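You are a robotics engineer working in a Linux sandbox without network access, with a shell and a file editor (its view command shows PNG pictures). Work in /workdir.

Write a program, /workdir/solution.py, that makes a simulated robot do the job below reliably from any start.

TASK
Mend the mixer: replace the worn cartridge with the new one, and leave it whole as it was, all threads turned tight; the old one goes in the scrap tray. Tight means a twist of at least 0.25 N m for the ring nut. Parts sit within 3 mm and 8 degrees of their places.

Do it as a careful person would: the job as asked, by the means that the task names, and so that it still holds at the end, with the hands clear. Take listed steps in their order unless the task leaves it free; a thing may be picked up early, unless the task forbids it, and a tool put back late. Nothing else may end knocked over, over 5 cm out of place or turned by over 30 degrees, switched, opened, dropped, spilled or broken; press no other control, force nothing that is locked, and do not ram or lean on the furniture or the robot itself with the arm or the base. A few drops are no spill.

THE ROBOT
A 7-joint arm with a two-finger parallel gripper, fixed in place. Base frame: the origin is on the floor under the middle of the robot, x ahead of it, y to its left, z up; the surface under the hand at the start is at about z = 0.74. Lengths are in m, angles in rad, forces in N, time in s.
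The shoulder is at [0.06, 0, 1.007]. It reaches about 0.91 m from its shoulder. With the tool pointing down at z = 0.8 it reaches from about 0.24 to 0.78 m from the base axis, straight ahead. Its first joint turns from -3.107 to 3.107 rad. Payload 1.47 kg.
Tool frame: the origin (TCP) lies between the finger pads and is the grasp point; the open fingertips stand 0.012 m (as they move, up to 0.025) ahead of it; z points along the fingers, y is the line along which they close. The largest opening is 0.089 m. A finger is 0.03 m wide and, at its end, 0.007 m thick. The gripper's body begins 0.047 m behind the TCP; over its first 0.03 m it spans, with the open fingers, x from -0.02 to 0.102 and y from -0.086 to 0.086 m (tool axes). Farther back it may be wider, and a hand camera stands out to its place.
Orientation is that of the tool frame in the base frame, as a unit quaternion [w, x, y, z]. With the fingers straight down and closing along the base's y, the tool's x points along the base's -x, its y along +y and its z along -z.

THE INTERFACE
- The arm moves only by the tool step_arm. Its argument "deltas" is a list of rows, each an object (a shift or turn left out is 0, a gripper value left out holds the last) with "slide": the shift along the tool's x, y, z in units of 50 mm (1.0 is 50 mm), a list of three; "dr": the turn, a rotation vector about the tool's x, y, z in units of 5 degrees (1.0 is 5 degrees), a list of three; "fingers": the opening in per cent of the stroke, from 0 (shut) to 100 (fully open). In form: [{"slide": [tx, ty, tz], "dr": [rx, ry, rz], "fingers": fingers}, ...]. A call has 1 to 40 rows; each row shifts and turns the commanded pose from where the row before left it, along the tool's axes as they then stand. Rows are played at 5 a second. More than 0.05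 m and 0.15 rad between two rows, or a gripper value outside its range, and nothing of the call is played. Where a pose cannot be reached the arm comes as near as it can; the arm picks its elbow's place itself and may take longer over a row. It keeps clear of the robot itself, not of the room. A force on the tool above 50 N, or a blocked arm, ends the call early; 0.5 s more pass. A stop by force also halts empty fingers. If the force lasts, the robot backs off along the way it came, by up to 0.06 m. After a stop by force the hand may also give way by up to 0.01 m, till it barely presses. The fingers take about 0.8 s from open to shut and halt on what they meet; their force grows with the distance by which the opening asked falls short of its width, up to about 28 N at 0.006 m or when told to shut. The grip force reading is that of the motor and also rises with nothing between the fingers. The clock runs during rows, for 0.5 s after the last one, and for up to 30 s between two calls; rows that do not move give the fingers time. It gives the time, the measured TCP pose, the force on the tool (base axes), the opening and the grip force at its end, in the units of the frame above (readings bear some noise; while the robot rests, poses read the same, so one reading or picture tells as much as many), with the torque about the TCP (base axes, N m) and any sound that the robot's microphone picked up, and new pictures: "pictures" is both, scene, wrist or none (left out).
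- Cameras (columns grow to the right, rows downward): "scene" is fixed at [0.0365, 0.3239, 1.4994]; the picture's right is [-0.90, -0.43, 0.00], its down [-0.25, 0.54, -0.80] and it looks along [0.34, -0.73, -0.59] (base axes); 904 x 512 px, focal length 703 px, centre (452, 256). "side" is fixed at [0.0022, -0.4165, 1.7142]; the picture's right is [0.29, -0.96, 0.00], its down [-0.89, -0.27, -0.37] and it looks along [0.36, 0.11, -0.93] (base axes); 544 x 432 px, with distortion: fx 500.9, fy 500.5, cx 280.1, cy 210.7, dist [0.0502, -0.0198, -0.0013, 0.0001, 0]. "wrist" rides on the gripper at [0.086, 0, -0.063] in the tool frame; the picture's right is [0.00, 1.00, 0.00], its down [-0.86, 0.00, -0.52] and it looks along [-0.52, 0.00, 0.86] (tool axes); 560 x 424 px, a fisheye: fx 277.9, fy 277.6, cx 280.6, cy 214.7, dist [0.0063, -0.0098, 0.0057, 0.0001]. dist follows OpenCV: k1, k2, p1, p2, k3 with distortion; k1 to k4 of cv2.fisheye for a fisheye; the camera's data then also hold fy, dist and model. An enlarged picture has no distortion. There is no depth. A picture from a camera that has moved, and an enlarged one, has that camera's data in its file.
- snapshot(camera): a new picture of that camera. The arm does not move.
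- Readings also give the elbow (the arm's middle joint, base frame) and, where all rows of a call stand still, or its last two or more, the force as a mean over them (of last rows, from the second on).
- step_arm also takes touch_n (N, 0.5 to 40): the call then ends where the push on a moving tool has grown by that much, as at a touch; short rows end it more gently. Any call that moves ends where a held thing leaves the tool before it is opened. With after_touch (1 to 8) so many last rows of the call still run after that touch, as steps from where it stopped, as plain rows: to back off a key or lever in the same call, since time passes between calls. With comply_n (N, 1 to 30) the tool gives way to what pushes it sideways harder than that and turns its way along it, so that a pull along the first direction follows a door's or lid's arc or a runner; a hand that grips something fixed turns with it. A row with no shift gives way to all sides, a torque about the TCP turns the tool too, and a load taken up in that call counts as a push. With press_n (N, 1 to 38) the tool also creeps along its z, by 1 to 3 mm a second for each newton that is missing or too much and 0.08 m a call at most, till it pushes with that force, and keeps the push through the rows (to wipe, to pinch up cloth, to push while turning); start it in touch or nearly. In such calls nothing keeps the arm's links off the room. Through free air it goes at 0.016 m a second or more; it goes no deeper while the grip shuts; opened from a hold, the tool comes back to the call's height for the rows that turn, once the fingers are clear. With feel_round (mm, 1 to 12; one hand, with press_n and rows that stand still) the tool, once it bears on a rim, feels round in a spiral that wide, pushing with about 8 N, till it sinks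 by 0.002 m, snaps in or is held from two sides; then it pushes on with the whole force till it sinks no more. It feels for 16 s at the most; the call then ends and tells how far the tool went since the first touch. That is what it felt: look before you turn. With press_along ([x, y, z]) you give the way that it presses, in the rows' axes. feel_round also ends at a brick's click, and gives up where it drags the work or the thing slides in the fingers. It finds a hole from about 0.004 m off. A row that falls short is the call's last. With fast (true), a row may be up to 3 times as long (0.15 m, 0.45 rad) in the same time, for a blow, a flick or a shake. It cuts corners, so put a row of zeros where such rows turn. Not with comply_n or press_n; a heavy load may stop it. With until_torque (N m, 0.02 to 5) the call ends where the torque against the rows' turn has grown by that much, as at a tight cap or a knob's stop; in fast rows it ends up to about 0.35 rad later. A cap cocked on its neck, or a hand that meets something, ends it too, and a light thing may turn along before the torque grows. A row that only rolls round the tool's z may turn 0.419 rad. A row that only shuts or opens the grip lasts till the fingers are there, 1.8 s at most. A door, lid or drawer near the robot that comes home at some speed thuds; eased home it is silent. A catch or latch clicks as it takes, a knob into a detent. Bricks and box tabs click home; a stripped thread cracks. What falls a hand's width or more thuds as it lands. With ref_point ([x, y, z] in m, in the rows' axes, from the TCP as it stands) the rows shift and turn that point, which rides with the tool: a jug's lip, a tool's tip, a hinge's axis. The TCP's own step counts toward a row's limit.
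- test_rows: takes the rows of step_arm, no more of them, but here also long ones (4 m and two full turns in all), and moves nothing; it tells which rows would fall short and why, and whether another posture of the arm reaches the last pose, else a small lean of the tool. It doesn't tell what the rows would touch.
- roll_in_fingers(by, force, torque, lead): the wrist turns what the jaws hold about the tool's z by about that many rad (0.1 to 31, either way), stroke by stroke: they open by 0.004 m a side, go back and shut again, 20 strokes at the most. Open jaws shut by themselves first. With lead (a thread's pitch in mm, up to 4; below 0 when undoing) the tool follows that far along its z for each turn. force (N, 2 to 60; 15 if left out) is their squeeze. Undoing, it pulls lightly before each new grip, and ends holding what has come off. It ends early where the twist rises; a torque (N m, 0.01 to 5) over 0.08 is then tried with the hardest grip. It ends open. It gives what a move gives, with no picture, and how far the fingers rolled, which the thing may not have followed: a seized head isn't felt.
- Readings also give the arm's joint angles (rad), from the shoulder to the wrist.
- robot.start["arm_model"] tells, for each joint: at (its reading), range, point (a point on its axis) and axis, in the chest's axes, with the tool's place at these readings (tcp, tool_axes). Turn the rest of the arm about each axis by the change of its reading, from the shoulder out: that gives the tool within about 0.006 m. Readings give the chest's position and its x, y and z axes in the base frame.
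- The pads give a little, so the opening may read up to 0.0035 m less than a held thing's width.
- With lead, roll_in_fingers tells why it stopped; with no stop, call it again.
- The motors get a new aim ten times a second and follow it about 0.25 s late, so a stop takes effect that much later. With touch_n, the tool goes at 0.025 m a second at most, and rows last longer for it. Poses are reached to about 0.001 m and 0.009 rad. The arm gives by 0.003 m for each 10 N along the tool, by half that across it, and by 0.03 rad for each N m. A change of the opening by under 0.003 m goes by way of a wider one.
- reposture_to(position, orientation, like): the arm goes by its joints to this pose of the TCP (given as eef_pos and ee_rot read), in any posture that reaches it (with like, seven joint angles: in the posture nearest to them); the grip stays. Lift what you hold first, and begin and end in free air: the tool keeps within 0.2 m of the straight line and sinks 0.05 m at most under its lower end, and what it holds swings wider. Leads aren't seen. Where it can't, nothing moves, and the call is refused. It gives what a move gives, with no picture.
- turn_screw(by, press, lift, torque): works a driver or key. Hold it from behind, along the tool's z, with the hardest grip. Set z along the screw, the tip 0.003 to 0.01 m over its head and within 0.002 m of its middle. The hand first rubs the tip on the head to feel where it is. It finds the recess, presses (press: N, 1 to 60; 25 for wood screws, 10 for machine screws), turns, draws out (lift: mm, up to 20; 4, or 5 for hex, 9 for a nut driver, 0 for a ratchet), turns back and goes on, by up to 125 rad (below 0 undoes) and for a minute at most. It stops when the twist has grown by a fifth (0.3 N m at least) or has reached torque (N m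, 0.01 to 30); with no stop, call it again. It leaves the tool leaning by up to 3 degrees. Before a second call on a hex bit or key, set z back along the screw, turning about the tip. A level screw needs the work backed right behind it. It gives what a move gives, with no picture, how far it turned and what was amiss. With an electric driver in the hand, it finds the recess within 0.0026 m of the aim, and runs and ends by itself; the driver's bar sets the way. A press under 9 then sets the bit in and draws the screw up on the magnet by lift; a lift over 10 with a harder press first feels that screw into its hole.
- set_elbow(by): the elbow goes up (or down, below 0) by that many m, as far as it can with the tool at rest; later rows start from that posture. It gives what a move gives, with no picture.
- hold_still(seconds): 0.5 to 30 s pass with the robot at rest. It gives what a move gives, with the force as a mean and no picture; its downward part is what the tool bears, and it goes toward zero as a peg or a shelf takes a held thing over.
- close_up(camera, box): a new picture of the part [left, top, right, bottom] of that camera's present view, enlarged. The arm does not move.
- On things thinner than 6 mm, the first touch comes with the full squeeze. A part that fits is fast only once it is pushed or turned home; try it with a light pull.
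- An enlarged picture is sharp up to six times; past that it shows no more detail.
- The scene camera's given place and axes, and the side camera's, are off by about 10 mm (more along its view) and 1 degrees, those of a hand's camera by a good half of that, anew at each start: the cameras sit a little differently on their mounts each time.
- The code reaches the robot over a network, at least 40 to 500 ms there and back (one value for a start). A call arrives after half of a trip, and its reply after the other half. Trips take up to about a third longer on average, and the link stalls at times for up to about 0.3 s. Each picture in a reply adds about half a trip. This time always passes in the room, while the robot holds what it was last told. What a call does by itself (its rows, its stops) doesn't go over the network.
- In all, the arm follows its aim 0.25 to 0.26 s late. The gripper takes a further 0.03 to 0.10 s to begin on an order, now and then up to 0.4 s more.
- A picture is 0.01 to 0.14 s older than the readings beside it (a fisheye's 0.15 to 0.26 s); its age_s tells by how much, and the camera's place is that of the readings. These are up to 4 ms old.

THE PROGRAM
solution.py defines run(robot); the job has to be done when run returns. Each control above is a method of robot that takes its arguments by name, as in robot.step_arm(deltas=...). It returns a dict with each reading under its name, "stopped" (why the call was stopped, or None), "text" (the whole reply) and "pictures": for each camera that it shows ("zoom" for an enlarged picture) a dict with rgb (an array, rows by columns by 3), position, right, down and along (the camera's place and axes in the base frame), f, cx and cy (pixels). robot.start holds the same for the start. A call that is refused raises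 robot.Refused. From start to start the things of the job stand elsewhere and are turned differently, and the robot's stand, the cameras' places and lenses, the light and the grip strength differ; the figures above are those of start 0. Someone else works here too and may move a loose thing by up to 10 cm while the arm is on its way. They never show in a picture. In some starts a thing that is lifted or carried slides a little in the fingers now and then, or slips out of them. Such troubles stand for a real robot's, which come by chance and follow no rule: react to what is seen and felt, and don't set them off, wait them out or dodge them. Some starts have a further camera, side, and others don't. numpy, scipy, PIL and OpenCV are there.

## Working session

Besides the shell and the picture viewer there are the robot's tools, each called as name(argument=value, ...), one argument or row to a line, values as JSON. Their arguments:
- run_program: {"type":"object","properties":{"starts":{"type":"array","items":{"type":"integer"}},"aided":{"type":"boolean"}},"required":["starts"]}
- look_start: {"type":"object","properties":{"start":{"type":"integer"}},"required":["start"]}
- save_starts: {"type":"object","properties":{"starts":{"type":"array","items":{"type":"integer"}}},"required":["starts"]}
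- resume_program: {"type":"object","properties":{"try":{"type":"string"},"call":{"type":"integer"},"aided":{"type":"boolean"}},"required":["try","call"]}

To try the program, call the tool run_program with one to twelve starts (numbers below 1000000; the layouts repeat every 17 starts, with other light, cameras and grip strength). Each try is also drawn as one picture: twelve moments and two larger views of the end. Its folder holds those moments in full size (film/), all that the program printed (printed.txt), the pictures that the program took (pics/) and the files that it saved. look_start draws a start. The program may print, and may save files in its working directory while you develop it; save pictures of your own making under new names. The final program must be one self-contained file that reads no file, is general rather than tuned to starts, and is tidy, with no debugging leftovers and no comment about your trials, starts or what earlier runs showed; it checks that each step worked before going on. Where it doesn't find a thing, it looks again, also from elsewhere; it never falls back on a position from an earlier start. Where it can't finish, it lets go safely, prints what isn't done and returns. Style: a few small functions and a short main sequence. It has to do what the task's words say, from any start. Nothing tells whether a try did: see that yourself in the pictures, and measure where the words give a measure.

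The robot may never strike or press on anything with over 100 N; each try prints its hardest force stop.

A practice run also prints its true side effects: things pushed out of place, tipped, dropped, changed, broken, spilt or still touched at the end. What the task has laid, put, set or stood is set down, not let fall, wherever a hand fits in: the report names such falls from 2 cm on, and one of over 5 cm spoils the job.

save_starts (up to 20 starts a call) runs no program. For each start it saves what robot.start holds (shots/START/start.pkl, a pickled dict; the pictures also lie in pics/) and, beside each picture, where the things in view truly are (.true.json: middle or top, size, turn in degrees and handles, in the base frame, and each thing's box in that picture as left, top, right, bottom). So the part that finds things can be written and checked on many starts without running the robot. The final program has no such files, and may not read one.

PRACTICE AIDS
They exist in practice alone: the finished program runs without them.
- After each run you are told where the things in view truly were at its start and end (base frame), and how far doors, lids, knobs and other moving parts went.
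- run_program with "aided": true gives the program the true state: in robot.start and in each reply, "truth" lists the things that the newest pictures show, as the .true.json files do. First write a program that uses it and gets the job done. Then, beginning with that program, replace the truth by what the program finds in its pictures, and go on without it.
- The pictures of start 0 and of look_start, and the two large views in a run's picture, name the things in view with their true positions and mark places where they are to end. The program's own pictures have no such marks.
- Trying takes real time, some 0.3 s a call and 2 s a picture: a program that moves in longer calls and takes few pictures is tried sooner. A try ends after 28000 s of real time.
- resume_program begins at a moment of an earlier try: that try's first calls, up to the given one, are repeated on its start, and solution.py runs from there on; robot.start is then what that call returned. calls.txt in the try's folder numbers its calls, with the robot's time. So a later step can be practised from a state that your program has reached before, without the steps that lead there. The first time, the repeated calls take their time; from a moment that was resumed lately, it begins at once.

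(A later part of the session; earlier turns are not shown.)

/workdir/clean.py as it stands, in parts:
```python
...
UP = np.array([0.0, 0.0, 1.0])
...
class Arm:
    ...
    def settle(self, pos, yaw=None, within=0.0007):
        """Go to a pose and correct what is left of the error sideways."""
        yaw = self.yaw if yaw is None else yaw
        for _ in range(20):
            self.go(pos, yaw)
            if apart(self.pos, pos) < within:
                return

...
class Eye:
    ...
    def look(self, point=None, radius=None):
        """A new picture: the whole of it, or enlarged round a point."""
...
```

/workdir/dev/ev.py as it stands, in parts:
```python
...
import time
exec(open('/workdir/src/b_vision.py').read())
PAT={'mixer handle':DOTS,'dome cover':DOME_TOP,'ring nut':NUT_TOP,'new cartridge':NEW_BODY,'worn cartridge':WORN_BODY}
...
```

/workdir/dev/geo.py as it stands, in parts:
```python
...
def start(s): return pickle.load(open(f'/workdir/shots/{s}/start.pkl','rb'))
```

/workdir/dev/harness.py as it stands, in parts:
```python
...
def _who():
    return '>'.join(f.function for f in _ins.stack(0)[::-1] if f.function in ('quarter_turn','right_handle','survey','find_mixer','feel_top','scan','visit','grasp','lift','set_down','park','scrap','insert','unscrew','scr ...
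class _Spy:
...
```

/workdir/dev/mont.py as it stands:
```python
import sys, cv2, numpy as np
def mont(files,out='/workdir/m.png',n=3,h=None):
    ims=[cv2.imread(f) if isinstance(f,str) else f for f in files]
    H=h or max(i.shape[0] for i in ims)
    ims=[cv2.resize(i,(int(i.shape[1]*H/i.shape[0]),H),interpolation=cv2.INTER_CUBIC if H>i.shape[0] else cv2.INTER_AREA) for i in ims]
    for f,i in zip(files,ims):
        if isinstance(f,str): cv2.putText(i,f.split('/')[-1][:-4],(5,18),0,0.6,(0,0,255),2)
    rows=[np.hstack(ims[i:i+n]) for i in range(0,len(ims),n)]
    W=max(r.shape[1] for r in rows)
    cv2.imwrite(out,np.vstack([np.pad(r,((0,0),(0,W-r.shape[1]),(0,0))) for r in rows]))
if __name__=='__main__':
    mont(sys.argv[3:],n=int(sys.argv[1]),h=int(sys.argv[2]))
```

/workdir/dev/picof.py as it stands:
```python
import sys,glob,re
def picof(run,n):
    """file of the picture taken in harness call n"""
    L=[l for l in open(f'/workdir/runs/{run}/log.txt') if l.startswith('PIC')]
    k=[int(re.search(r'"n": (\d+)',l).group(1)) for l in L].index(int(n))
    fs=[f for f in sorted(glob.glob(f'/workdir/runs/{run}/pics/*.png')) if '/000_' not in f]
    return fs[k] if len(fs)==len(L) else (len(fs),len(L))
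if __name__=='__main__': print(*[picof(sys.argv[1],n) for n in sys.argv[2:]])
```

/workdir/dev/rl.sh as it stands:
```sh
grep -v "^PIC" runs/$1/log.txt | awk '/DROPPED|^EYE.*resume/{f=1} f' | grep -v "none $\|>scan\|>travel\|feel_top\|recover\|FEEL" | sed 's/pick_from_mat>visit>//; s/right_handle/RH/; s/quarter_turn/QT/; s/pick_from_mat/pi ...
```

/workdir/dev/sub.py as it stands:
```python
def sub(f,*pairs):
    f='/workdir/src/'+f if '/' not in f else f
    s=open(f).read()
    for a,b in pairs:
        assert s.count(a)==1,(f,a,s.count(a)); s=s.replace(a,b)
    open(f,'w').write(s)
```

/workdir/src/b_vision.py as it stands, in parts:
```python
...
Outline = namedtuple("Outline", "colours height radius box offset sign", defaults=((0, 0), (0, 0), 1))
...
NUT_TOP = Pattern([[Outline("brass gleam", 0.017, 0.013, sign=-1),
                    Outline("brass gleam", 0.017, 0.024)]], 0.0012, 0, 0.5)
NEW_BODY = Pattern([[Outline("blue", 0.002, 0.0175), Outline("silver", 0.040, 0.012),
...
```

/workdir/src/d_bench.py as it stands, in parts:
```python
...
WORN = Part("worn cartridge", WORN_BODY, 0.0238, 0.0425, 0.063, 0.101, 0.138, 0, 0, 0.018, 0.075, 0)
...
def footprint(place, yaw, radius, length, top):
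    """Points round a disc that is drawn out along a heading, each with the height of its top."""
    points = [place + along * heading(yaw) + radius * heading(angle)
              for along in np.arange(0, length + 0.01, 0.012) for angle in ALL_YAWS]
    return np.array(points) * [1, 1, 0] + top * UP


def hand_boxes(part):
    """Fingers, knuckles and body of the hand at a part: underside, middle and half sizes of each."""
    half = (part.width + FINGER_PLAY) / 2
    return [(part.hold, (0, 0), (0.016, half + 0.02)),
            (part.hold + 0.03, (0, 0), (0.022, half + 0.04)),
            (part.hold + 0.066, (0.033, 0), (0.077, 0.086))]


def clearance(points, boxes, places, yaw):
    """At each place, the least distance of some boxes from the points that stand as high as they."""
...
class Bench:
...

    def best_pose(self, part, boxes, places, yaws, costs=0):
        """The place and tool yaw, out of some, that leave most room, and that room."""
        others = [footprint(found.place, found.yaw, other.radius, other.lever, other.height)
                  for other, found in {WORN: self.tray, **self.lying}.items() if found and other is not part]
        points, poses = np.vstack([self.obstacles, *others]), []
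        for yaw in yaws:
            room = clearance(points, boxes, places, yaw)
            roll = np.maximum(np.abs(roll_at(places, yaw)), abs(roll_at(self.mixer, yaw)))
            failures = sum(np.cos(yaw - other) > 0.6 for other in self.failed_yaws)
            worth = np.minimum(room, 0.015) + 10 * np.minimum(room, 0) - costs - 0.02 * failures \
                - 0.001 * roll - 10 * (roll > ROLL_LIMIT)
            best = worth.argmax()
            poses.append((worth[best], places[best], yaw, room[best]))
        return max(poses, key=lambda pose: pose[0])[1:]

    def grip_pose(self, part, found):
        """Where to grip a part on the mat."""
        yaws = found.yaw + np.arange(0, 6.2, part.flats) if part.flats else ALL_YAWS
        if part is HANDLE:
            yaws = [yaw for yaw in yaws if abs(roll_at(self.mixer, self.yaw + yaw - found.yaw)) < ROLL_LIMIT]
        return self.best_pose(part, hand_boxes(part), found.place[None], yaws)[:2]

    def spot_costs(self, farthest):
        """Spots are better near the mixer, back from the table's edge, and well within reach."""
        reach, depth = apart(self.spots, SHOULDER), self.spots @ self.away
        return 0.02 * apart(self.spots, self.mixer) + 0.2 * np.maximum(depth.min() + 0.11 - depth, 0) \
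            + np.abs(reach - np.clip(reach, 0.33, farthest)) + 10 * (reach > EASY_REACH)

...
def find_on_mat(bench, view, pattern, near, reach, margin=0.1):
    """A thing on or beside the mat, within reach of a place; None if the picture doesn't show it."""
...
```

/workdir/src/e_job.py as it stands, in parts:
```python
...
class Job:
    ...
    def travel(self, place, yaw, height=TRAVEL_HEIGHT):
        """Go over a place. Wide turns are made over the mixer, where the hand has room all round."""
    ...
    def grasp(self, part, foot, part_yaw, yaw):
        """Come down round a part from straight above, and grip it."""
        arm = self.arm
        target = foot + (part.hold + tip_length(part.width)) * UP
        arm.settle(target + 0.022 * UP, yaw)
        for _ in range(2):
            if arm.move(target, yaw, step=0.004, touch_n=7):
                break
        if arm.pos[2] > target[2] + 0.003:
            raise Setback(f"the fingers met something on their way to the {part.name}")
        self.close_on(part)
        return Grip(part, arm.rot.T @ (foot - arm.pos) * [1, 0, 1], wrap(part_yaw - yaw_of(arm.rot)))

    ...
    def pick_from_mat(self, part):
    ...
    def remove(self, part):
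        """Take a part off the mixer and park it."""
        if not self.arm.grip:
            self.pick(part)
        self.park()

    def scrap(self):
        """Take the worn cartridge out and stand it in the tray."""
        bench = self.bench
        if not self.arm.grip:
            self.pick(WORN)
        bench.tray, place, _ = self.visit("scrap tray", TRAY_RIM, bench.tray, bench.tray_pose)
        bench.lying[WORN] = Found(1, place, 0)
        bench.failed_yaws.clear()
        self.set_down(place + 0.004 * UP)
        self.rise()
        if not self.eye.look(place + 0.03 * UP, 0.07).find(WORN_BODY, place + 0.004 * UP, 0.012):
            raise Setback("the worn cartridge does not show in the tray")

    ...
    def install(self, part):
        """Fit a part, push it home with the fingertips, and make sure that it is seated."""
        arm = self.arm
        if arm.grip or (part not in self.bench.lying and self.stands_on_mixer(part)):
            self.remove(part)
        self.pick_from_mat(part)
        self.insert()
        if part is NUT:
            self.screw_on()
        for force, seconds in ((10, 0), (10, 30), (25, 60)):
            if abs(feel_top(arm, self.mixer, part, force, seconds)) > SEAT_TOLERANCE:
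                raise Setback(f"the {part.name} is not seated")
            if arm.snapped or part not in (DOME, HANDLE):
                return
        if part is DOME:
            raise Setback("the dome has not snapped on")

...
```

```bash
cd /workdir; grep -v "^PIC" runs/053_start242/log.txt | grep "#20[5-9]\|#21[0-8]" | cut -c1-150; python3 dev/mont.py 4 380 $(python3 dev/picof.py 053_start242 209 212 218 244)
```

```text
  #205 step pick_from_mat>visit>travel t406 [0.365, 0.4844, 0.9596] y0.0 F [-0.3, -0.5, 0.0] T 0.02 o 0.0656 j -0.302 0.937  
  #206 step pick_from_mat>visit>travel t411 [0.3654, 0.4839, 0.9597] y179.8 F [0.2, -0.7, 0.5] T 0.03 o 0.0656 j 0.133 -2.096  
  #207 step pick_from_mat>visit>travel t413 [0.4651, 0.3543, 0.9595] y-179.9 F [0.2, -0.8, 0.0] T 0.02 o 0.0656 j 0.054 -2.419  
  #208 step pick_from_mat>visit t414 [0.4648, 0.3546, 0.9595] y-179.9 F [0.8, -0.8, 0.2] T -0.05 o 0.0656 j 0.054 -2.417  
  #210 step pick_from_mat t416 [0.4648, 0.3537, 0.8207] y-179.9 F [0.1, 0.7, 1.3] T -0.02 o 0.0656 j 0.009 -2.416  
  #211 step pick_from_mat t417 [0.4644, 0.3534, 0.8206] y-179.9 F [0.6, 0.1, -0.2] T 0.0 o 0.0656 j 0.009 -2.416  
  #213 step recover t419 [0.4644, 0.3534, 0.8207] y-179.9 F [0.2, 1.2, -0.4] T -0.01 o 0.0833 j 0.009 -2.416  
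  #214 step recover t422 [0.4641, 0.3527, 0.9598] y-179.9 F [-0.2, 0.3, 0.1] T -0.02 o 0.0833 j 0.037 -2.424  
  #215 step pick_from_mat t424 [0.4637, 0.3534, 0.9597] y-179.9 F [0.1, 1.1, -0.4] T 0.03 o 0.0656 j 0.038 -2.423  
  #216 step pick_from_mat>visit>travel t424 [0.4647, 0.354, 0.9599] y-179.9 F [0.0, 0.5, 0.3] T 0.02 o 0.0656 j 0.038 -2.423  
  #217 step pick_from_mat>visit t425 [0.4647, 0.3539, 0.9598] y-179.9 F [0.0, -0.5, -0.1] T 0.01 o 0.0656 j 0.038 -2.423  
```

View /workdir/m.png

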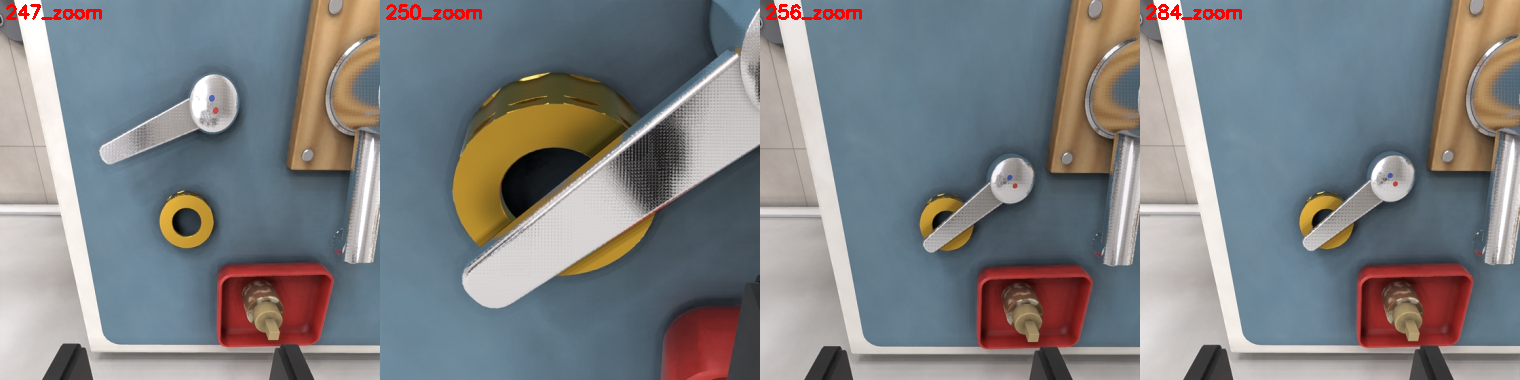

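```bash
cd /workdir; cat > /tmp/e.py <<'EOF'
exec(open('/workdir/dev/sub.py').read())
sub('b_vision.py', ('Outline("brass gleam", 0.017, 0.024)]], 0.0012, 0, 0.5)', 'Outline("brass gleam", 0.017, 0.024)]], 0.0012, 0, 0.45)'))
sub('d_bench.py',
 ('''    def best_pose(self, part, boxes, places, yaws, costs=0):
        """The place and tool yaw, out of some, that leave most room, and that room."""
        others = [footprint(found.place, found.yaw, other.radius, other.lever, other.height)
                  for other, found in {WORN: self.tray, **self.lying}.items() if found and other is not part]
        points, poses = np.vstack([self.obstacles, *others]), []
''', '''    def neighbours(self, part):
        """The footprints of the other parts on the mat; the worn cartridge's place is kept from the start."""
        return {other: footprint(found.place, found.yaw, other.radius, other.lever, other.height)
                for other, found in {WORN: self.tray, **self.lying}.items() if found and other is not part}

    def best_pose(self, part, boxes, places, yaws, costs=0):
        """The place and tool yaw, out of some, that leave most room, and that room."""
        points, poses = np.vstack([self.obstacles, *self.neighbours(part).values()]), []
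'''),
 ('''    def spot_costs(self''', '''    def in_the_way(self, part):
        """The parts that the hand would meet even at the best grip of another."""
        place, yaw = self.grip_pose(part, self.lying[part])
        return [other for other, points in self.neighbours(part).items()
                if other is not WORN and clearance(points, hand_boxes(part), place[None], yaw)[0] < 0]

    def spot_costs(self'''))
sub('e_job.py',
 ('arm.settle(target + 0.022 * UP, yaw)', 'arm.settle(target + 0.035 * UP, yaw)'),
 ('''    def scrap(self):''', '''    def make_room(self, part):
        """See how things lie round a part by now, and park those elsewhere that are in the way."""
        bench, near = self.bench, self.bench.lying[part].place
        self.travel(*bench.grip_pose(part, bench.lying[part]))
        view = self.eye.look(near, 0.14)
        for other in bench.lying.keys() - {WORN}:
            bench.lying[other] = find_on_mat(bench, view, other.pattern, near, 0.11) or bench.lying[other]
        for other in bench.in_the_way(part):
            self.remove(other)

    def scrap(self):'''),
 ('''            self.remove(part)
        self.pick_from_mat(part)
''', '''            self.remove(part)
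        if self.bench.lying[part]:
            self.make_room(part)
        self.pick_from_mat(part)
'''))
EOF
python3 /tmp/e.py; sed -i "s/'quarter_turn','right_handle'/'quarter_turn','make_room','right_handle'/" dev/harness.py; dev/build.sh; grep -v "^PIC" runs/053_start208/log.txt | grep -A200 slipped | grep "FIND.*\(toppled\|mixer h\)\|POSE\|PRINT" | grep -v "0\.[23].. none"
```

```text
1076 clean.py
PRINT Setback: the handle slipped out of the fingers
FIND 123 toppled reach 0.250 0.57 [0.3627 0.3008 0.7397] 
POSE toppled handle 1 [-0.002 -0.184] yaw 63 room 0.021
FIND 127 toppled reach 0.110 0.58 [0.3639 0.3025 0.7397] 
FIND 129 mixer handle reach 0.030 none 
POSE toppled handle 1369 [ 0.01 -0.13] yaw 135 room 0.017
POSE toppled handle 1 [ 0.01 -0.13] yaw -45 room 0.025
FIND 159 toppled reach 0.110 0.75 [0.3572 0.3613 0.7397] 
POSE toppled handle 1 [-0.008 -0.123] yaw -50 room 0.018
FIND 162 toppled reach 0.110 0.76 [0.3569 0.361  0.7397] 
FIND 164 mixer handle reach 0.030 none 
POSE toppled handle 1369 [ 0.01 -0.13] yaw 135 room 0.017
POSE toppled handle 1 [ 0.01 -0.13] yaw -45 room 0.025
FIND 199 toppled reach 0.110 0.64 [0.3597 0.3555 0.7397] 
POSE toppled handle 1 [-0.005 -0.129] yaw -67 room 0.037
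FIND 204 toppled reach 0.110 0.64 [0.3597 0.3553 0.7397] 
FIND 206 mixer handle reach 0.030 0.94 [0.3598 0.3564 0.7397] err 0.6 yaw 0.8
POSE handle 1 [-0.005 -0.128] yaw 31 room -0.010
FIND 211 mixer handle reach 0.110 0.90 [0.3595 0.3561 0.7397] err 0.7 yaw 0.8
FIND 214 mixer handle reach 0.015 0.98 [0.3596 0.3561 0.7397] err 0.6 yaw 0.8
POSE handle 1369 [ 0.04 -0.13] yaw -23 room 0.018
POSE dome 1369 [-0.15  0.01] yaw -0 room 0.012
```

run_program(
  starts=[242,306,307,308,309,310,311,312,313,314,315,316],
  aided=true,
)

```text
start 242: the program ran to its end; ended at 741 s after 434 calls; force stops 0; side effects: none; picture: runs/054_start242/film.png
truly, at the start (base frame, m): new cartridge middle [0.241, 0.375, 0.777], turned -15.0 degrees; dome cover middle [0.365, 0.485, 0.843], turned 0.0 degrees; mixer handle middle [0.401, 0.485, 0.878], turned 0.0 degrees; scrap top [0.554, 0.442, 0.744], turned -178.0 degrees; carrier handle middle [0.127, 0.315, 0.828], turned 0.0 degrees
truly, at the end (base frame, m): new cartridge middle [0.366, 0.485, 0.84], turned 0.0 degrees; dome cover middle [0.365, 0.485, 0.843], turned 1.0 degrees; mixer handle middle [0.401, 0.485, 0.878], turned 0.0 degrees; worn cartridge middle [0.542, 0.431, 0.781], turned 90.0 degrees; scrap top [0.554, 0.442, 0.744], turned -178.0 degrees; tap leaflet middle [0.376, 0.714, 0.873], turned -5.0 degrees; scrap tray middle [0.554, 0.442, 0.754], turned -178.0 degrees; carrier handle middle [0.127, 0.315, 0.828], turned 0.0 degrees; yellow hood middle [0.105, 0.485, 0.763], turned 0.0 degrees; pink hood middle [0.105, 0.405, 0.763], turned 0.0 degrees; green hood middle [0.105, 0.57, 0.763], turned 0.0 degrees; vent insert middle [0.057, 0.315, 0.749], turned 0.0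 degrees
Setback: the dome slipped out of the fingers
The mixer is mended.

start 306: the program ran to its end; ended at 712 s after 435 calls; force stops 0; side effects: none; picture: runs/054_start306/film.png
truly, at the start (base frame, m): new cartridge middle [0.248, -0.276, 0.777], turned 17.0 degrees; dome cover middle [0.435, -0.265, 0.843], turned -90.0 degrees; mixer handle middle [0.435, -0.301, 0.878], turned -90.0 degrees; scrap top [0.407, -0.417, 0.744], turned 114.0 degrees; tap leaflet middle [0.643, -0.272, 0.873], turned -88.0 degrees; carrier handle middle [0.265, -0.027, 0.828], turned -90.0 degrees; scrap tray middle [0.407, -0.417, 0.754], turned 114.0 degrees; yellow hood middle [0.435, -0.005, 0.763], turned -90.0 degrees; pink hood middle [0.355, -0.005, 0.763], turned -90.0 degrees; green hood middle [0.52, -0.005, 0.763], turned -90.0 degrees
truly, at the end (base frame, m): new cartridge middle [0.435, -0.265, 0.84], turned -91.0 degrees; dome cover middle [0.435, -0.265, 0.843], turned -80.0 degrees; mixer handle middle [0.435, -0.301, 0.878], turned -90.0 degrees; worn cartridge middle [0.41, -0.422, 0.781], turned -81.0 degrees; scrap top [0.407, -0.417, 0.744], turned 114.0 degrees; tap leaflet middle [0.643, -0.272, 0.873], turned -88.0 degrees; scrap tray middle [0.407, -0.417, 0.754], turned 114.0 degrees; carrier handle middle [0.265, -0.027, 0.828], turned -90.0 degrees; yellow hood middle [0.435, -0.005, 0.763], turned -90.0 degrees; pink hood middle [0.355, -0.005, 0.763], turned -90.0 degrees; green hood middle [0.52, -0.005, 0.763], turned -90.0 degrees; vent insert middle [0.265, 0.043, 0.749], turned -90.0 degrees
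The mixer is mended.

start 307: the program ran to its end; ended at 900 s after 447 calls; force stops 0; side effects: none; picture: runs/054_start307/film.png
truly, at the start (base frame, m): new cartridge middle [0.659, 0.331, 0.777], turned 148.0 degrees; dome cover middle [0.465, 0.485, 0.843], turned 0.0 degrees; mixer handle middle [0.501, 0.485, 0.878], turned 0.0 degrees; scrap top [0.517, 0.345, 0.744], turned -92.0 degrees; carrier handle middle [0.227, 0.315, 0.828], turned 0.0 degrees; pink hood middle [0.205, 0.405, 0.763], turned 0.0 degrees; yellow hood middle [0.205, 0.485, 0.763], turned 0.0 degrees; green hood middle [0.205, 0.57, 0.763], turned 0.0 degrees; vent insert middle [0.157, 0.315, 0.749], turned 0.0 degrees; green collar middle [0.09, 0.41, 0.749], turned 0.0 degrees; vent insert middle [0.091, 0.315, 0.749], turned 0.0 degrees; scrap tray middle [0.517, 0.345, 0.754], turned -92.0 degrees; vent insert middle [0.025, 0.315, 0.749], turned 0.0 degrees; pink collar middle [0.005, 0.41, 0.749], turned 0.0 degrees; bottle carrier middle [0.005, 0.532, 0.753], turned 0.0 degrees
truly, at the end (base frame, m): new cartridge middle [0.465, 0.485, 0.84], turned -180.0 degrees; dome cover middle [0.465, 0.485, 0.843], turned 0.0 degrees; mixer handle middle [0.501, 0.485, 0.878], turned 0.0 degrees; worn cartridge middle [0.517, 0.346, 0.781], turned 45.0 degrees; scrap top [0.517, 0.345, 0.744], turned -92.0 degrees; scrap tray middle [0.517, 0.345, 0.754], turned -92.0 degrees; tap leaflet middle [0.477, 0.745, 0.873], turned 5.0 degrees; carrier handle middle [0.227, 0.315, 0.828], turned 0.0 degrees; yellow hood middle [0.205, 0.485, 0.763], turned 0.0 degrees; pink hood middle [0.205, 0.405, 0.763], turned 0.0 degrees; green hood middle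 [0.205, 0.57, 0.763], turned 0.0 degrees; vent insert middle [0.157, 0.315, 0.749], turned 0.0 degrees
The mixer is mended.

start 308: the program ran to its end; ended at 1105 s after 623 calls; force stops 0; side effects: none; picture: runs/054_start308/film.png
truly, at the start (base frame, m): new cartridge middle [0.302, -0.25, 0.777], turned 65.0 degrees; dome cover middle [0.435, -0.265, 0.843], turned -90.0 degrees; mixer handle middle [0.435, -0.301, 0.878], turned -90.0 degrees; scrap top [0.323, -0.363, 0.744], turned 12.0 degrees; scrap tray middle [0.323, -0.363, 0.754], turned 12.0 degrees; carrier handle middle [0.265, -0.027, 0.828], turned -90.0 degrees
truly, at the end (base frame, m): new cartridge middle [0.435, -0.265, 0.84], turned -90.0 degrees; dome cover middle [0.435, -0.265, 0.843], turned -81.0 degrees; mixer handle middle [0.435, -0.301, 0.878], turned -90.0 degrees; worn cartridge middle [0.324, -0.363, 0.781], turned -46.0 degrees; scrap top [0.323, -0.363, 0.744], turned 12.0 degrees; scrap tray middle [0.323, -0.363, 0.754], turned 12.0 degrees; tap leaflet middle [0.697, -0.307, 0.873], turned -90.0 degrees; carrier handle middle [0.265, -0.027, 0.828], turned -90.0 degrees; yellow hood middle [0.433, 0.007, 0.763], turned -91.0 degrees; pink hood middle [0.355, -0.005, 0.763], turned -90.0 degrees; green hood middle [0.52, -0.005, 0.763], turned -90.0 degrees; vent insert middle [0.265, 0.043, 0.749], turned -90.0 degrees
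Setback: the handle slipped out of the fingers
Setback: the worn cartridge slipped out of the fingers
The mixer is mended.

start 309: the program ran to its end; ended at 721 s after 424 calls; force stops 0; side effects: none; picture: runs/054_start309/film.png
truly, at the start (base frame, m): new cartridge middle [0.554, 0.483, 0.777], turned 91.0 degrees; dome cover middle [0.365, 0.585, 0.843], turned 0.0 degrees; mixer handle middle [0.401, 0.585, 0.878], turned 0.0 degrees; scrap top [0.36, 0.434, 0.744], turned -20.0 degrees
truly, at the end (base frame, m): new cartridge middle [0.365, 0.585, 0.84], turned -180.0 degrees; dome cover middle [0.365, 0.585, 0.843], turned 0.0 degrees; mixer handle middle [0.401, 0.586, 0.878], turned 1.0 degrees; worn cartridge middle [0.361, 0.436, 0.781], turned 23.0 degrees; scrap top [0.36, 0.434, 0.744], turned -20.0 degrees; scrap tray middle [0.36, 0.434, 0.754], turned -20.0 degrees; tap leaflet middle [0.385, 0.859, 0.873], turned 1.0 degrees; carrier handle middle [0.127, 0.415, 0.828], turned 0.0 degrees; yellow hood middle [0.105, 0.585, 0.763], turned 0.0 degrees; pink hood middle [0.105, 0.505, 0.763], turned 0.0 degrees; green hood middle [0.105, 0.67, 0.763], turned 0.0 degrees; vent insert middle [0.057, 0.415, 0.749], turned 0.0 degrees
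The mixer is mended.

start 310: the program ran to its end; ended at 740 s after 447 calls; force stops 0; side effects: none; picture: runs/054_start310/film.png
truly, at the start (base frame, m): new cartridge middle [0.241, 0.375, 0.777], turned -15.0 degrees; dome cover middle [0.365, 0.485, 0.843], turned 0.0 degrees; mixer handle middle [0.401, 0.485, 0.878], turned 0.0 degrees; scrap top [0.554, 0.442, 0.744], turned -178.0 degrees
truly, at the end (base frame, m): new cartridge middle [0.365, 0.485, 0.84], turned 1.0 degrees; dome cover middle [0.365, 0.485, 0.843], turned 0.0 degrees; mixer handle middle [0.401, 0.485, 0.878], turned 0.0 degrees; worn cartridge middle [0.542, 0.43, 0.781], turned 84.0 degrees; scrap top [0.554, 0.442, 0.744], turned -178.0 degrees; tap leaflet middle [0.376, 0.714, 0.873], turned -5.0 degrees; scrap tray middle [0.554, 0.442, 0.754], turned -178.0 degrees; carrier handle middle [0.127, 0.315, 0.828], turned 0.0 degrees; yellow hood middle [0.105, 0.485, 0.763], turned 0.0 degrees; pink hood middle [0.105, 0.405, 0.763], turned 0.0 degrees; green hood middle [0.105, 0.57, 0.763], turned 0.0 degrees; vent insert middle [0.057, 0.315, 0.749], turned 0.0 degrees
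Setback: the ring nut slipped out of the fingers
The mixer is mended.

start 311: the program ran to its end; ended at 848 s after 453 calls; force stops 0; side effects: none; picture: runs/054_start311/film.png
truly, at the start (base frame, m): new cartridge middle [0.424, 0.354, 0.777], turned 7.0 degrees; dome cover middle [0.315, 0.535, 0.843], turned 0.0 degrees; mixer handle middle [0.351, 0.535, 0.878], turned 0.0 degrees; scrap top [0.443, 0.515, 0.744], turned 69.0 degrees
truly, at the end (base frame, m): new cartridge middle [0.315, 0.535, 0.84], turned 0.0 degrees; dome cover middle [0.315, 0.535, 0.843], turned 0.0 degrees; mixer handle middle [0.351, 0.535, 0.878], turned 0.0 degrees; worn cartridge middle [0.461, 0.498, 0.781], turned -68.0 degrees; scrap top [0.443, 0.515, 0.744], turned 69.0 degrees; tap leaflet middle [0.313, 0.76, 0.873], turned -6.0 degrees; scrap tray middle [0.443, 0.515, 0.754], turned 69.0 degrees; carrier handle middle [0.077, 0.365, 0.828], turned 0.0 degrees; yellow hood middle [0.055, 0.535, 0.763], turned 0.0 degrees; pink hood middle [0.055, 0.455, 0.763], turned 0.0 degrees; green hood middle [0.055, 0.62, 0.763], turned 0.0 degrees; vent insert middle [0.007, 0.365, 0.749], turned 0.0 degrees
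Setback: the fingers met something on their way to the ring nut
The mixer is mended.

start 312: the program ran to its end; ended at 867 s after 427 calls; force stops 0; side effects: none; picture: runs/054_start312/film.png
truly, at the start (base frame, m): new cartridge middle [0.26, -0.354, 0.777], turned 38.0 degrees; dome cover middle [0.435, -0.415, 0.843], turned -90.0 degrees; mixer handle middle [0.435, -0.451, 0.878], turned -90.0 degrees; scrap top [0.316, -0.571, 0.744], turned -20.0 degrees; carrier handle middle [0.265, -0.177, 0.828], turned -90.0 degrees; yellow hood middle [0.435, -0.155, 0.763], turned -90.0 degrees; pink hood middle [0.355, -0.155, 0.763], turned -90.0 degrees; green hood middle [0.52, -0.155, 0.763], turned -90.0 degrees; green collar middle [0.36, -0.04, 0.749], turned -90.0 degrees; bottle carrier middle [0.482, 0.045, 0.753], turned -90.0 degrees; pink collar middle [0.36, 0.045, 0.749], turned -90.0 degrees; vent insert middle [0.265, -0.041, 0.749], turned -90.0 degrees; vent insert middle [0.265, -0.107, 0.749], turned -90.0 degrees; vent insert middle [0.265, 0.025, 0.749], turned -90.0 degrees; yellow collar middle [0.36, 0.13, 0.749], turned -90.0 degrees; bottle leaflet middle [0.724, 0.045, 0.873], turned -90.0 degrees
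truly, at the end (base frame, m): new cartridge middle [0.435, -0.415, 0.84], turned -90.0 degrees; dome cover middle [0.435, -0.415, 0.843], turned -91.0 degrees; mixer handle middle [0.435, -0.451, 0.878], turned -90.0 degrees; worn cartridge middle [0.316, -0.573, 0.781], turned -90.0 degrees; scrap top [0.316, -0.572, 0.744], turned -20.0 degrees; tap leaflet middle [0.641, -0.432, 0.873], turned -105.0 degrees; scrap tray middle [0.316, -0.572, 0.754], turned -20.0 degrees; carrier handle middle [0.265, -0.177, 0.828], turned -90.0 degrees; yellow hood middle [0.435, -0.155, 0.763], turned -90.0 degrees; pink hood middle [0.355, -0.155, 0.763], turned -90.0 degrees; green hood middle [0.52, -0.155, 0.763], turned -90.0 degrees; vent insert middle [0.265, -0.107, 0.749], turned -90.0 degrees
The mixer is mended.

start 313: the program ran to its end; ended at 777 s after 442 calls; force stops 0; side effects: none; picture: runs/054_start313/film.png
truly, at the start (base frame, m): new cartridge middle [0.3, -0.529, 0.777], turned -108.0 degrees; dome cover middle [0.435, -0.365, 0.843], turned -90.0 degrees; mixer handle middle [0.435, -0.401, 0.878], turned -90.0 degrees; scrap top [0.476, -0.497, 0.744], turned -154.0 degrees; scrap tray middle [0.476, -0.497, 0.754], turned -154.0 degrees
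truly, at the end (base frame, m): new cartridge middle [0.435, -0.365, 0.84], turned 90.0 degrees; dome cover middle [0.435, -0.365, 0.843], turned -90.0 degrees; mixer handle middle [0.435, -0.401, 0.878], turned -89.0 degrees; worn cartridge middle [0.486, -0.496, 0.781], turned 7.0 degrees; scrap top [0.476, -0.497, 0.744], turned -154.0 degrees; scrap tray middle [0.476, -0.497, 0.754], turned -154.0 degrees; tap leaflet middle [0.689, -0.37, 0.873], turned -95.0 degrees; carrier handle middle [0.265, -0.127, 0.828], turned -90.0 degrees; yellow hood middle [0.435, -0.105, 0.763], turned -90.0 degrees; pink hood middle [0.355, -0.105, 0.763], turned -90.0 degrees; green hood middle [0.52, -0.105, 0.763], turned -90.0 degrees; vent insert middle [0.265, -0.057, 0.749], turned -90.0 degrees
Setback: the ring nut slipped out of the fingers
The mixer is mended.

start 314: the program ran to its end; ended at 1170 s after 561 calls; force stops 0; side effects: none; picture: runs/054_start314/film.png
truly, at the start (base frame, m): new cartridge middle [0.365, 0.438, 0.777], turned -15.0 degrees; dome cover middle [0.415, 0.535, 0.843], turned 0.0 degrees; mixer handle middle [0.451, 0.535, 0.878], turned 0.0 degrees; scrap top [0.546, 0.433, 0.744], turned -82.0 degrees; carrier handle middle [0.177, 0.365, 0.828], turned 0.0 degrees; pink hood middle [0.155, 0.455, 0.763], turned 0.0 degrees; yellow hood middle [0.155, 0.535, 0.763], turned 0.0 degrees; scrap tray middle [0.546, 0.433, 0.754], turned -82.0 degrees; vent insert middle [0.107, 0.365, 0.749], turned 0.0 degrees
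truly, at the end (base frame, m): new cartridge middle [0.365, 0.438, 0.777], turned -15.0 degrees; dome cover middle [0.415, 0.535, 0.843], turned 0.0 degrees; mixer handle middle [0.159, 0.486, 0.754], turned -157.0 degrees; worn cartridge middle [0.415, 0.535, 0.84], turned 0.0 degrees; scrap top [0.546, 0.433, 0.744], turned -82.0 degrees; scrap tray middle [0.546, 0.433, 0.754], turned -82.0 degrees; tap leaflet middle [0.423, 0.801, 0.873], turned 16.0 degrees; carrier handle middle [0.177, 0.365, 0.828], turned 0.0 degrees; yellow hood middle [0.155, 0.535, 0.763], turned 0.0 degrees; pink hood middle [0.155, 0.457, 0.763], turned 0.0 degrees; green hood middle [0.155, 0.62, 0.763], turned 0.0 degrees; vent insert middle [0.107, 0.365, 0.749], turned 0.0 degrees
Setback: the handle slipped out of the fingers
Setback: the fingers met something on their way to the toppled handle
Setback: the fingers met something on their way to the toppled handle
Setback: the fingers met something on their way to the toppled handle
Setback: the handle was not found
Setback: the handle was not found
Not done: take off the handle; take off the dome; unscrew the ring nut; put the worn cartridge in the scrap tray; put in the new cartridge; screw the ring nut tight; put on the dome; put on the handle

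start 315: the program ran to its end; ended at 797 s after 447 calls; force stops 0; side effects: none; picture: runs/054_start315/film.png
truly, at the start (base frame, m): new cartridge middle [0.233, -0.541, 0.777], turned 154.0 degrees; dome cover middle [0.435, -0.415, 0.843], turned -90.0 degrees; mixer handle middle [0.435, -0.451, 0.878], turned -90.0 degrees; scrap top [0.299, -0.419, 0.744], turned 119.0 degrees; carrier handle middle [0.265, -0.177, 0.828], turned -90.0 degrees; scrap tray middle [0.299, -0.419, 0.754], turned 119.0 degrees
truly, at the end (base frame, m): new cartridge middle [0.435, -0.415, 0.84], turned 90.0 degrees; dome cover middle [0.435, -0.415, 0.843], turned -90.0 degrees; mixer handle middle [0.435, -0.451, 0.878], turned -90.0 degrees; worn cartridge middle [0.294, -0.423, 0.781], turned -68.0 degrees; scrap top [0.299, -0.419, 0.744], turned 119.0 degrees; scrap tray middle [0.299, -0.419, 0.754], turned 119.0 degrees; carrier handle middle [0.265, -0.177, 0.828], turned -90.0 degrees; pink hood middle [0.355, -0.155, 0.763], turned -90.0 degrees; green hood middle [0.52, -0.155, 0.763], turned -90.0 degrees; tap leaflet middle [0.761, -0.435, 0.873], turned -93.0 degrees; vent insert middle [0.265, -0.107, 0.749], turned -90.0 degrees
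The mixer is mended.

start 316: the program ran to its end; ended at 713 s after 463 calls; force stops 0; side effects: none; picture: runs/054_start316/film.png
truly, at the start (base frame, m): new cartridge middle [0.427, 0.409, 0.777], turned 142.0 degrees; dome cover middle [0.415, 0.485, 0.843], turned 0.0 degrees; mixer handle middle [0.451, 0.485, 0.878], turned 0.0 degrees; scrap top [0.594, 0.471, 0.744], turned 122.0 degrees; carrier handle middle [0.177, 0.315, 0.828], turned 0.0 degrees
truly, at the end (base frame, m): new cartridge middle [0.427, 0.409, 0.777], turned 142.0 degrees; ring nut middle [0.34, 0.403, 0.758], turned 23.0 degrees; dome cover middle [0.546, 0.365, 0.754], turned -89.0 degrees; mixer handle middle [0.326, 0.373, 0.75], turned 2.0 degrees; worn cartridge middle [0.415, 0.485, 0.84], turned -1.0 degrees; scrap top [0.594, 0.471, 0.744], turned 122.0 degrees; scrap tray middle [0.594, 0.471, 0.754], turned 122.0 degrees; carrier handle middle [0.177, 0.315, 0.828], turned 0.0 degrees; yellow hood middle [0.155, 0.485, 0.763], turned 0.0 degrees; tap leaflet middle [0.429, 0.799, 0.873], turned -1.0 degrees; pink hood middle [0.155, 0.405, 0.763], turned 0.0 degrees; green hood middle [0.155, 0.57, 0.763], turned 0.0 degrees; vent insert middle [0.107, 0.315, 0.749], turned 0.0 degrees
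Setback: the handle slipped out of the fingers
Setback: the ring nut slipped out of the fingers
Setback: the ring nut was not found
Setback: the ring nut was not found
Setback: the ring nut was not found
Setback: the ring nut was not found
Setback: the ring nut was not found
Not done: unscrew the ring nut; put the worn cartridge in the scrap tray; put in the new cartridge; screw the ring nut tight; put on the dome; put on the handle
```

```bash
cd /workdir; f(){ grep -v "^PIC" runs/$1/log.txt | grep -B$3 -m$4 "$2" | cut -c1-200 | sed 's/ j [-0-9. ]*/ /; s/ T [-0-9.]* / /; s/step //; s/the commanded.*//'; }; echo 314; f 054_start314 slipped 6 1; echo 316;  f 054_start316 slipped 8 2; echo 311; f 054_start311 "met some" 9 1; echo 308; f 054_start308 slipped 4 2; echo 310; f 054_start310 slipped 4 1; echo 313; f 054_start313 slipped 4 1; echo 242;  f 054_start242 slipped 4 1; grep -h "FIND.*err" runs/054*/log.txt | awk '{for(i=1;i<=NF;i++) if($i=="err" && $(i+1)>4) print}' | grep -v "reach 0.035\|reach 0.060\|0.2[0-9]0" | head
```

```text
314
  #54 pick_from_mixer>grasp t92 [0.4142, 0.5342, 0.9236] y-0.9 F [0.6, 0.2, -1.4] o 0.0561 
  #55 pick_from_mixer>grasp t93 [0.4147, 0.5354, 0.9229] y-0.8 F [0.3, -0.1, 0.1] o 0.0561 
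  #56 pick_from_mixer>grasp touch_n t96 [0.4148, 0.5357, 0.8886] y-0.8 F [-0.2, -0.4, 0.3] o 0.0561 
  #57 pick_from_mixer>grasp t98 [0.4149, 0.5348, 0.8889] y-0.9 F [1.4, 0.6, 2.8] o 0.0377 
  #58 pick_from_mixer>lift t99 [0.4146, 0.5349, 0.9] y-0.9 F [0.8, -0.2, -1.1] o 0.0377 pop 
  #59 pick_from_mixer>lift t102 [0.4147, 0.5351, 0.9598] y-0.9 F [-0.4, 0.5, -0.2] o 0.0 stopped in row 5: the held thing left the tool; 
PRINT Setback: the handle slipped out of the fingers
316
  #52 pick_from_mixer>grasp t79 [0.4157, 0.4853, 0.9249] y-0.3 F [0.5, 0.2, 0.8] o 0.056 
  #53 pick_from_mixer>grasp touch_n t82 [0.4152, 0.4854, 0.8871] y-0.3 F [0.8, 0.6, -0.2] o 0.056 
  #54 pick_from_mixer>grasp t84 [0.4153, 0.4849, 0.8874] y-0.3 F [-0.3, -1.3, 2.5] o 0.0377 
  #55 pick_from_mixer>lift t85 [0.4147, 0.4844, 0.8983] y-0.2 F [-0.5, -0.6, -1.0] o 0.0377 pop 
  #56 pick_from_mixer>lift t87 [0.4156, 0.485, 0.9592] y-0.3 F [-0.1, 0.9, -2.0] o 0.0377 
POSE handle 1451 [-0.13 -0.11] yaw 23 room 0.015
  #57 park>travel t97 [0.416, 0.4848, 0.9592] y22.1 F [0.2, 0.4, -0.4] o 0.0377 
  #58 park>travel t100 [0.3143, 0.3985, 0.9602] y22.6 F [0.5, 0.2, 0.4] o 0.0 thud stopped in row 14: the held thing left the tool; 
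PRINT Setback: the handle slipped out of the fingers
--
  #168 pick_from_mixer>unscrew t319 [0.4153, 0.485, 0.8592] y-179.8 F [-2.4, -1.2, -0.3] o 0.0485 
  #169 pick_from_mixer>unscrew touch_n t321 [0.4162, 0.4845, 0.8663] y179.9 F [-0.5, -0.8, -1.4] o 0.0485 
  #170 pick_from_mixer>lift t322 [0.4156, 0.485, 0.8787] y179.9 F [0.6, -0.1, -1.4] o 0.0485 
  #171 pick_from_mixer>lift t324 [0.4158, 0.4847, 0.9599] y179.9 F [-0.9, 0.4, -1.2] o 0.0485 
POSE ring nut 1451 [-0.159 -0.001] yaw 0 room 0.016
  #172 repo park>travel t337 [0.4161, 0.4844, 0.9601] y179.9 F [0.2, -0.2, -1.0] o 0.0485 
  #173 park>travel t343 [0.4163, 0.4844, 0.9604] y0.0 F [-0.2, 0.0, -1.0] o 0.0485 
  #174 park>travel t347 [0.2567, 0.4843, 0.9599] y-0.1 F [-0.7, -0.5, 0.1] o 0.0 thud stopped in row 14: the held thing left the tool; 
PRINT Setback: the ring nut slipped out of the fingers
311
  #202 pick_from_mat>visit>travel t431 [0.1557, 0.5247, 0.96] y0.0 F [-0.5, -0.3, 0.1] o 0.0663 
  #203 pick_from_mat>visit t432 [0.1559, 0.5243, 0.9601] y0.0 F [-0.5, 0.2, 0.3] o 0.0663 
FIND 204 ring nut reach 0.110 0.98 [0.1555 0.5247 0.7398] err 0.6
  #205 pick_from_mat t434 [0.1547, 0.5235, 0.8216] y0.0 F [-0.1, -0.4, -0.5] o 0.0663 
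  #206 pick_from_mat t435 [0.1551, 0.5237, 0.822] y0.0 F [0.5, 0.0, 0.1] o 0.0663 
FIND 207 ring nut reach 0.015 0.91 [0.1548 0.5244 0.7398] err 1.4
  #208 pick_from_mat>grasp t437 [0.1549, 0.5246, 0.8012] y0.0 F [-0.1, 0.9, 0.2] o 0.0663 
  #209 pick_from_mat>grasp touch_n t439 [0.1554, 0.5255, 0.7841] y0.0 F [-0.5, -0.1, 2.0] o 0.0663 stopped in row 7: the force on the tool changed by as much as was aske
  #210 pick_from_mat>grasp touch_n t440 [0.1558, 0.5248, 0.7836] y0.0 F [0.3, 1.1, 2.2] o 0.0663 stopped in row 3: the force on the tool changed by as much as was aske
PRINT Setback: the fingers met something on their way to the ring nut
308
  #52 pick_from_mixer>grasp touch_n t87 [0.4333, -0.2627, 0.8871] y-89.8 F [0.8, -0.4, 0.0] o 0.0552 
  #53 pick_from_mixer>grasp t89 [0.4343, -0.2623, 0.8875] y-89.7 F [3.5, 0.8, 0.4] o 0.0377 pop 
  #54 pick_from_mixer>lift t90 [0.4345, -0.2624, 0.8989] y-89.8 F [4.0, -0.5, -2.3] o 0.0377 
  #55 pick_from_mixer>lift t93 [0.4315, -0.2633, 0.9597] y-89.8 F [0.3, -0.7, -0.3] o 0.0001 thud stopped in row 6: the held thing left the tool; 
PRINT Setback: the handle slipped out of the fingers
--
  #322 scrap>pick_from_mixer>grasp touch_n t639 [0.4336, -0.2647, 0.8699] y-89.8 F [0.1, -1.1, 0.1] o 0.0416 
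  #323 scrap>pick_from_mixer>grasp t640 [0.434, -0.265, 0.8702] y-89.7 F [2.0, 0.3, 0.8] o 0.0249 
  #324 scrap>pick_from_mixer>lift t642 [0.4339, -0.2653, 0.8805] y-89.7 F [3.1, 0.6, -1.9] o 0.0249 
  #325 scrap>pick_from_mixer>lift t644 [0.4357, -0.265, 0.951] y-89.7 F [-0.2, 0.2, 0.7] o 0.0003 stopped in row 7: the held thing left the tool; 
PRINT Setback: the worn cartridge slipped out of the fingers
310
  #228 pick_from_mat>grasp touch_n t418 [0.3246, 0.344, 0.7653] y0.0 F [0.9, -0.7, 0.0] o 0.0661 
  #229 pick_from_mat>grasp t420 [0.3246, 0.344, 0.7655] y0.0 F [0.1, 0.2, -0.5] o 0.0481 
  #230 pick_from_mat>lift t421 [0.3261, 0.344, 0.7778] y0.0 F [0.3, -0.6, -0.5] o 0.0481 
  #231 pick_from_mat>lift t425 [0.3253, 0.3431, 0.9604] y0.0 F [0.0, 0.9, 0.5] o 0.0002 thud stopped in row 16: the held thing left the tool; 
PRINT Setback: the ring nut slipped out of the fingers
313
  #129 pick_from_mixer>unscrew t249 [0.4353, -0.3647, 0.8587] y-169.8 F [1.2, -2.6, -1.0] o 0.048 
  #130 pick_from_mixer>unscrew t253 [0.4352, -0.3646, 0.8592] y82.1 F [-0.2, 0.6, -0.5] o 0.048 
  #131 pick_from_mixer>unscrew touch_n t255 [0.4355, -0.3642, 0.8675] y82.0 F [-0.2, -0.5, -1.5] o 0.048 
  #132 pick_from_mixer>lift t257 [0.4357, -0.3638, 0.8796] y82.0 F [-0.1, 0.0, 0.7] o 0.0249 
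PRINT Setback: the ring nut slipped out of the fingers
242
  #369 pick_from_mat>grasp touch_n t630 [0.2148, 0.4946, 0.764] y-0.2 F [-0.8, 0.2, -0.3] o 0.0726 
  #370 pick_from_mat>grasp t632 [0.2144, 0.4942, 0.764] y-0.2 F [-0.1, 0.1, 0.1] o 0.0549 
  #371 pick_from_mat>lift t633 [0.2146, 0.4944, 0.7764] y-0.2 F [-0.1, 0.0, 0.0] o 0.0549 
  #372 pick_from_mat>lift t635 [0.2144, 0.4954, 0.8325] y-0.2 F [0.6, 0.9, 1.3] o 0.0001 stopped in row 7: the held thing left the tool; 
PRINT Setback: the dome slipped out of the fingers
FIND 41 scrap reach 0.255 0.65 [0.3576 0.4304 0.7398] err 4.3 yaw 0.1
FIND 41 scrap reach 0.255 0.53 [0.3611 0.4267 0.7398] err 7.4 yaw -0.6
FIND 41 new cartridge reach 0.255 0.42 [0.5584 0.4792 0.7398] err 5.8 yaw -1.7
FIND 41 new cartridge reach 0.255 0.32 [0.5587 0.4795 0.7398] err 5.9
FIND 39 scrap reach 0.255 0.62 [ 0.2932 -0.4195  0.7397] err 5.8 yaw 0.2
FIND 39 scrap reach 0.255 0.71 [ 0.296  -0.4218  0.7397] err 4.1 yaw -0.1
FIND 183 new cartridge reach 0.255 0.29 [ 0.237  -0.5419  0.7397] err 4.1
FIND 195 new cartridge reach 0.325 0.28 [ 0.2317 -0.545   0.7397] err 4.2 yaw 1.7
```

```bash
cd /workdir; for r in 054_start314 054_start316 054_start311; do grep "FIND.*\(toppled\|ring\)" runs/$r/log.txt | grep -v "none" | head -6; done; grep "FIND.*ring" runs/054_start316/log.txt | head -3;  grep "POSE" runs/054_start311/log.txt;  grep "POSE" runs/054_start316/log.txt
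```

```text
FIND 117 toppled reach 0.250 0.50 [0.2004 0.4866 0.7399] 
FIND 120 toppled reach 0.110 0.55 [0.1944 0.4829 0.7399] 
FIND 123 toppled reach 0.110 0.54 [0.1944 0.4824 0.7399] 
FIND 191 toppled reach 0.250 0.51 [0.2009 0.4874 0.7399] 
FIND 194 toppled reach 0.110 0.52 [0.1944 0.4826 0.7399] 
FIND 197 toppled reach 0.110 0.57 [0.1944 0.4824 0.7399] 
FIND 200 ring nut reach 0.110 0.98 [0.1554 0.5245 0.7398] err 0.8
FIND 204 ring nut reach 0.110 0.98 [0.1555 0.5247 0.7398] err 0.6
FIND 207 ring nut reach 0.015 0.91 [0.1548 0.5244 0.7398] err 1.4
FIND 247 ring nut reach 0.110 0.98 [0.1554 0.5245 0.7398] err 0.8
FIND 250 ring nut reach 0.015 0.94 [0.1551 0.5245 0.7398] err 1.1
FIND 190 ring nut reach 0.250 none 
FIND 194 ring nut reach 0.250 none 
FIND 198 ring nut reach 0.250 none 
POSE handle 1348 [-0.121 -0.119] yaw 45 room 0.015
POSE dome 1348 [-0.1    0.041] yaw 180 room 0.015
POSE ring nut 1348 [-0.16  -0.009] yaw -0 room 0.016
POSE worn cartridge 25 [ 0.145 -0.038] yaw -68 room 0.014
POSE new cartridge 1 [ 0.11  -0.182] yaw 96 room 0.055
POSE new cartridge 1 [ 0.107 -0.183] yaw 96 room 0.055
POSE new cartridge 1 [ 0.107 -0.183] yaw 96 room 0.055
POSE ring nut 1 [-0.16  -0.009] yaw -0 room 0.016
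POSE ring nut 1 [-0.16  -0.009] yaw -0 room 0.015
POSE ring nut 1 [-0.16  -0.009] yaw -0 room 0.015
POSE ring nut 1 [-0.16  -0.009] yaw -0 room 0.015
POSE ring nut 1 [-0.16  -0.009] yaw 67 room -0.021
POSE handle 1 [-0.18  -0.074] yaw 69 room -0.033
POSE handle 1348 [-0.121 -0.119] yaw 45 room 0.015
POSE ring nut 1 [-0.16  -0.009] yaw -0 room 0.015
POSE dome 1 [-0.1    0.041] yaw 180 room 0.016
POSE dome 1 [-0.1   0.04] yaw 180 room 0.015
POSE dome 1 [-0.1   0.04] yaw 180 room 0.015
POSE handle 1 [-0.121 -0.119] yaw 44 room 0.017
POSE handle 1 [-0.122 -0.119] yaw 43 room 0.017
POSE handle 1 [-0.122 -0.119] yaw 43 room 0.017
POSE handle 1451 [-0.13 -0.11] yaw 23 room 0.015
POSE handle 1 [-0.121  0.027] yaw -172 room -0.019
POSE handle 1451 [-0.13 -0.11] yaw 23 room 0.015
POSE dome 1451 [ 0.13 -0.12] yaw -90 room 0.015
POSE ring nut 1451 [-0.159 -0.001] yaw 0 room 0.016
```

```bash
cd /workdir; python3 dev/mont.py 3 420 $(python3 dev/picof.py 054_start314 120) $(python3 dev/picof.py 054_start316 190 194) $(python3 dev/picof.py 054_start311 204 207); grep -v "^PIC" runs/054_start311/log.txt | sed -n '/met something/,/#256/p' | grep "FIND\|POSE\|grasp" | cut -c1-130
```

```text
POSE ring nut 1 [-0.16  -0.009] yaw -0 room 0.015
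FIND 215 mixer handle reach 0.110 0.80 [0.1356 0.4596 0.7398] err 1.1 yaw -0.2
FIND 215 ring nut reach 0.110 none 
FIND 215 dome cover reach 0.110 0.91 [0.2146 0.5751 0.7398] err 1.1
POSE ring nut 1 [-0.16  -0.009] yaw 67 room -0.021
POSE handle 1 [-0.18  -0.074] yaw 69 room -0.033
FIND 221 mixer handle reach 0.110 0.84 [0.135  0.4599 0.7398] err 0.5 yaw -0.2
FIND 224 mixer handle reach 0.015 0.86 [0.1349 0.4599 0.7398] err 0.4 yaw 1.3
  #225 step make_room>pick_from_mat>grasp t464 [0.1354, 0.4597, 0.8028] y71.0 F [-0.3, 0.0, -0.2] T 0.02 o 0.0557 j 0.541 0.34  
  #226 step make_room>pick_from_mat>grasp touch_n t466 [0.1354, 0.4595, 0.7675] y71.4 F [-0.6, -0.7, 0.7] T 0.0 o 0.0557 j 0.489 0
  #227 step make_room>pick_from_mat>grasp t468 [0.1352, 0.4593, 0.7676] y71.4 F [0.1, 0.5, 1.2] T 0.02 o 0.0373 j 0.489 0.401  
POSE handle 1348 [-0.121 -0.119] yaw 45 room 0.015
POSE ring nut 1 [-0.16  -0.009] yaw -0 room 0.015
FIND 247 ring nut reach 0.110 0.98 [0.1554 0.5245 0.7398] err 0.8
FIND 250 ring nut reach 0.015 0.94 [0.1551 0.5245 0.7398] err 1.1
  #251 step pick_from_mat>grasp t521 [0.155, 0.5242, 0.8003] y0.1 F [-0.3, -0.3, 0.2] T 0.03 o 0.0665 j 0.365 1.555  
  #252 step pick_from_mat>grasp touch_n t523 [0.1556, 0.5239, 0.7651] y0.1 F [-0.6, -0.4, 0.1] T -0.01 o 0.0665 j 0.335 1.58  
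  #253 step pick_from_mat>grasp t525 [0.1556, 0.5241, 0.7654] y0.1 F [0.4, 0.1, -0.7] T 0.01 o 0.0481 j 0.335 1.58  
```

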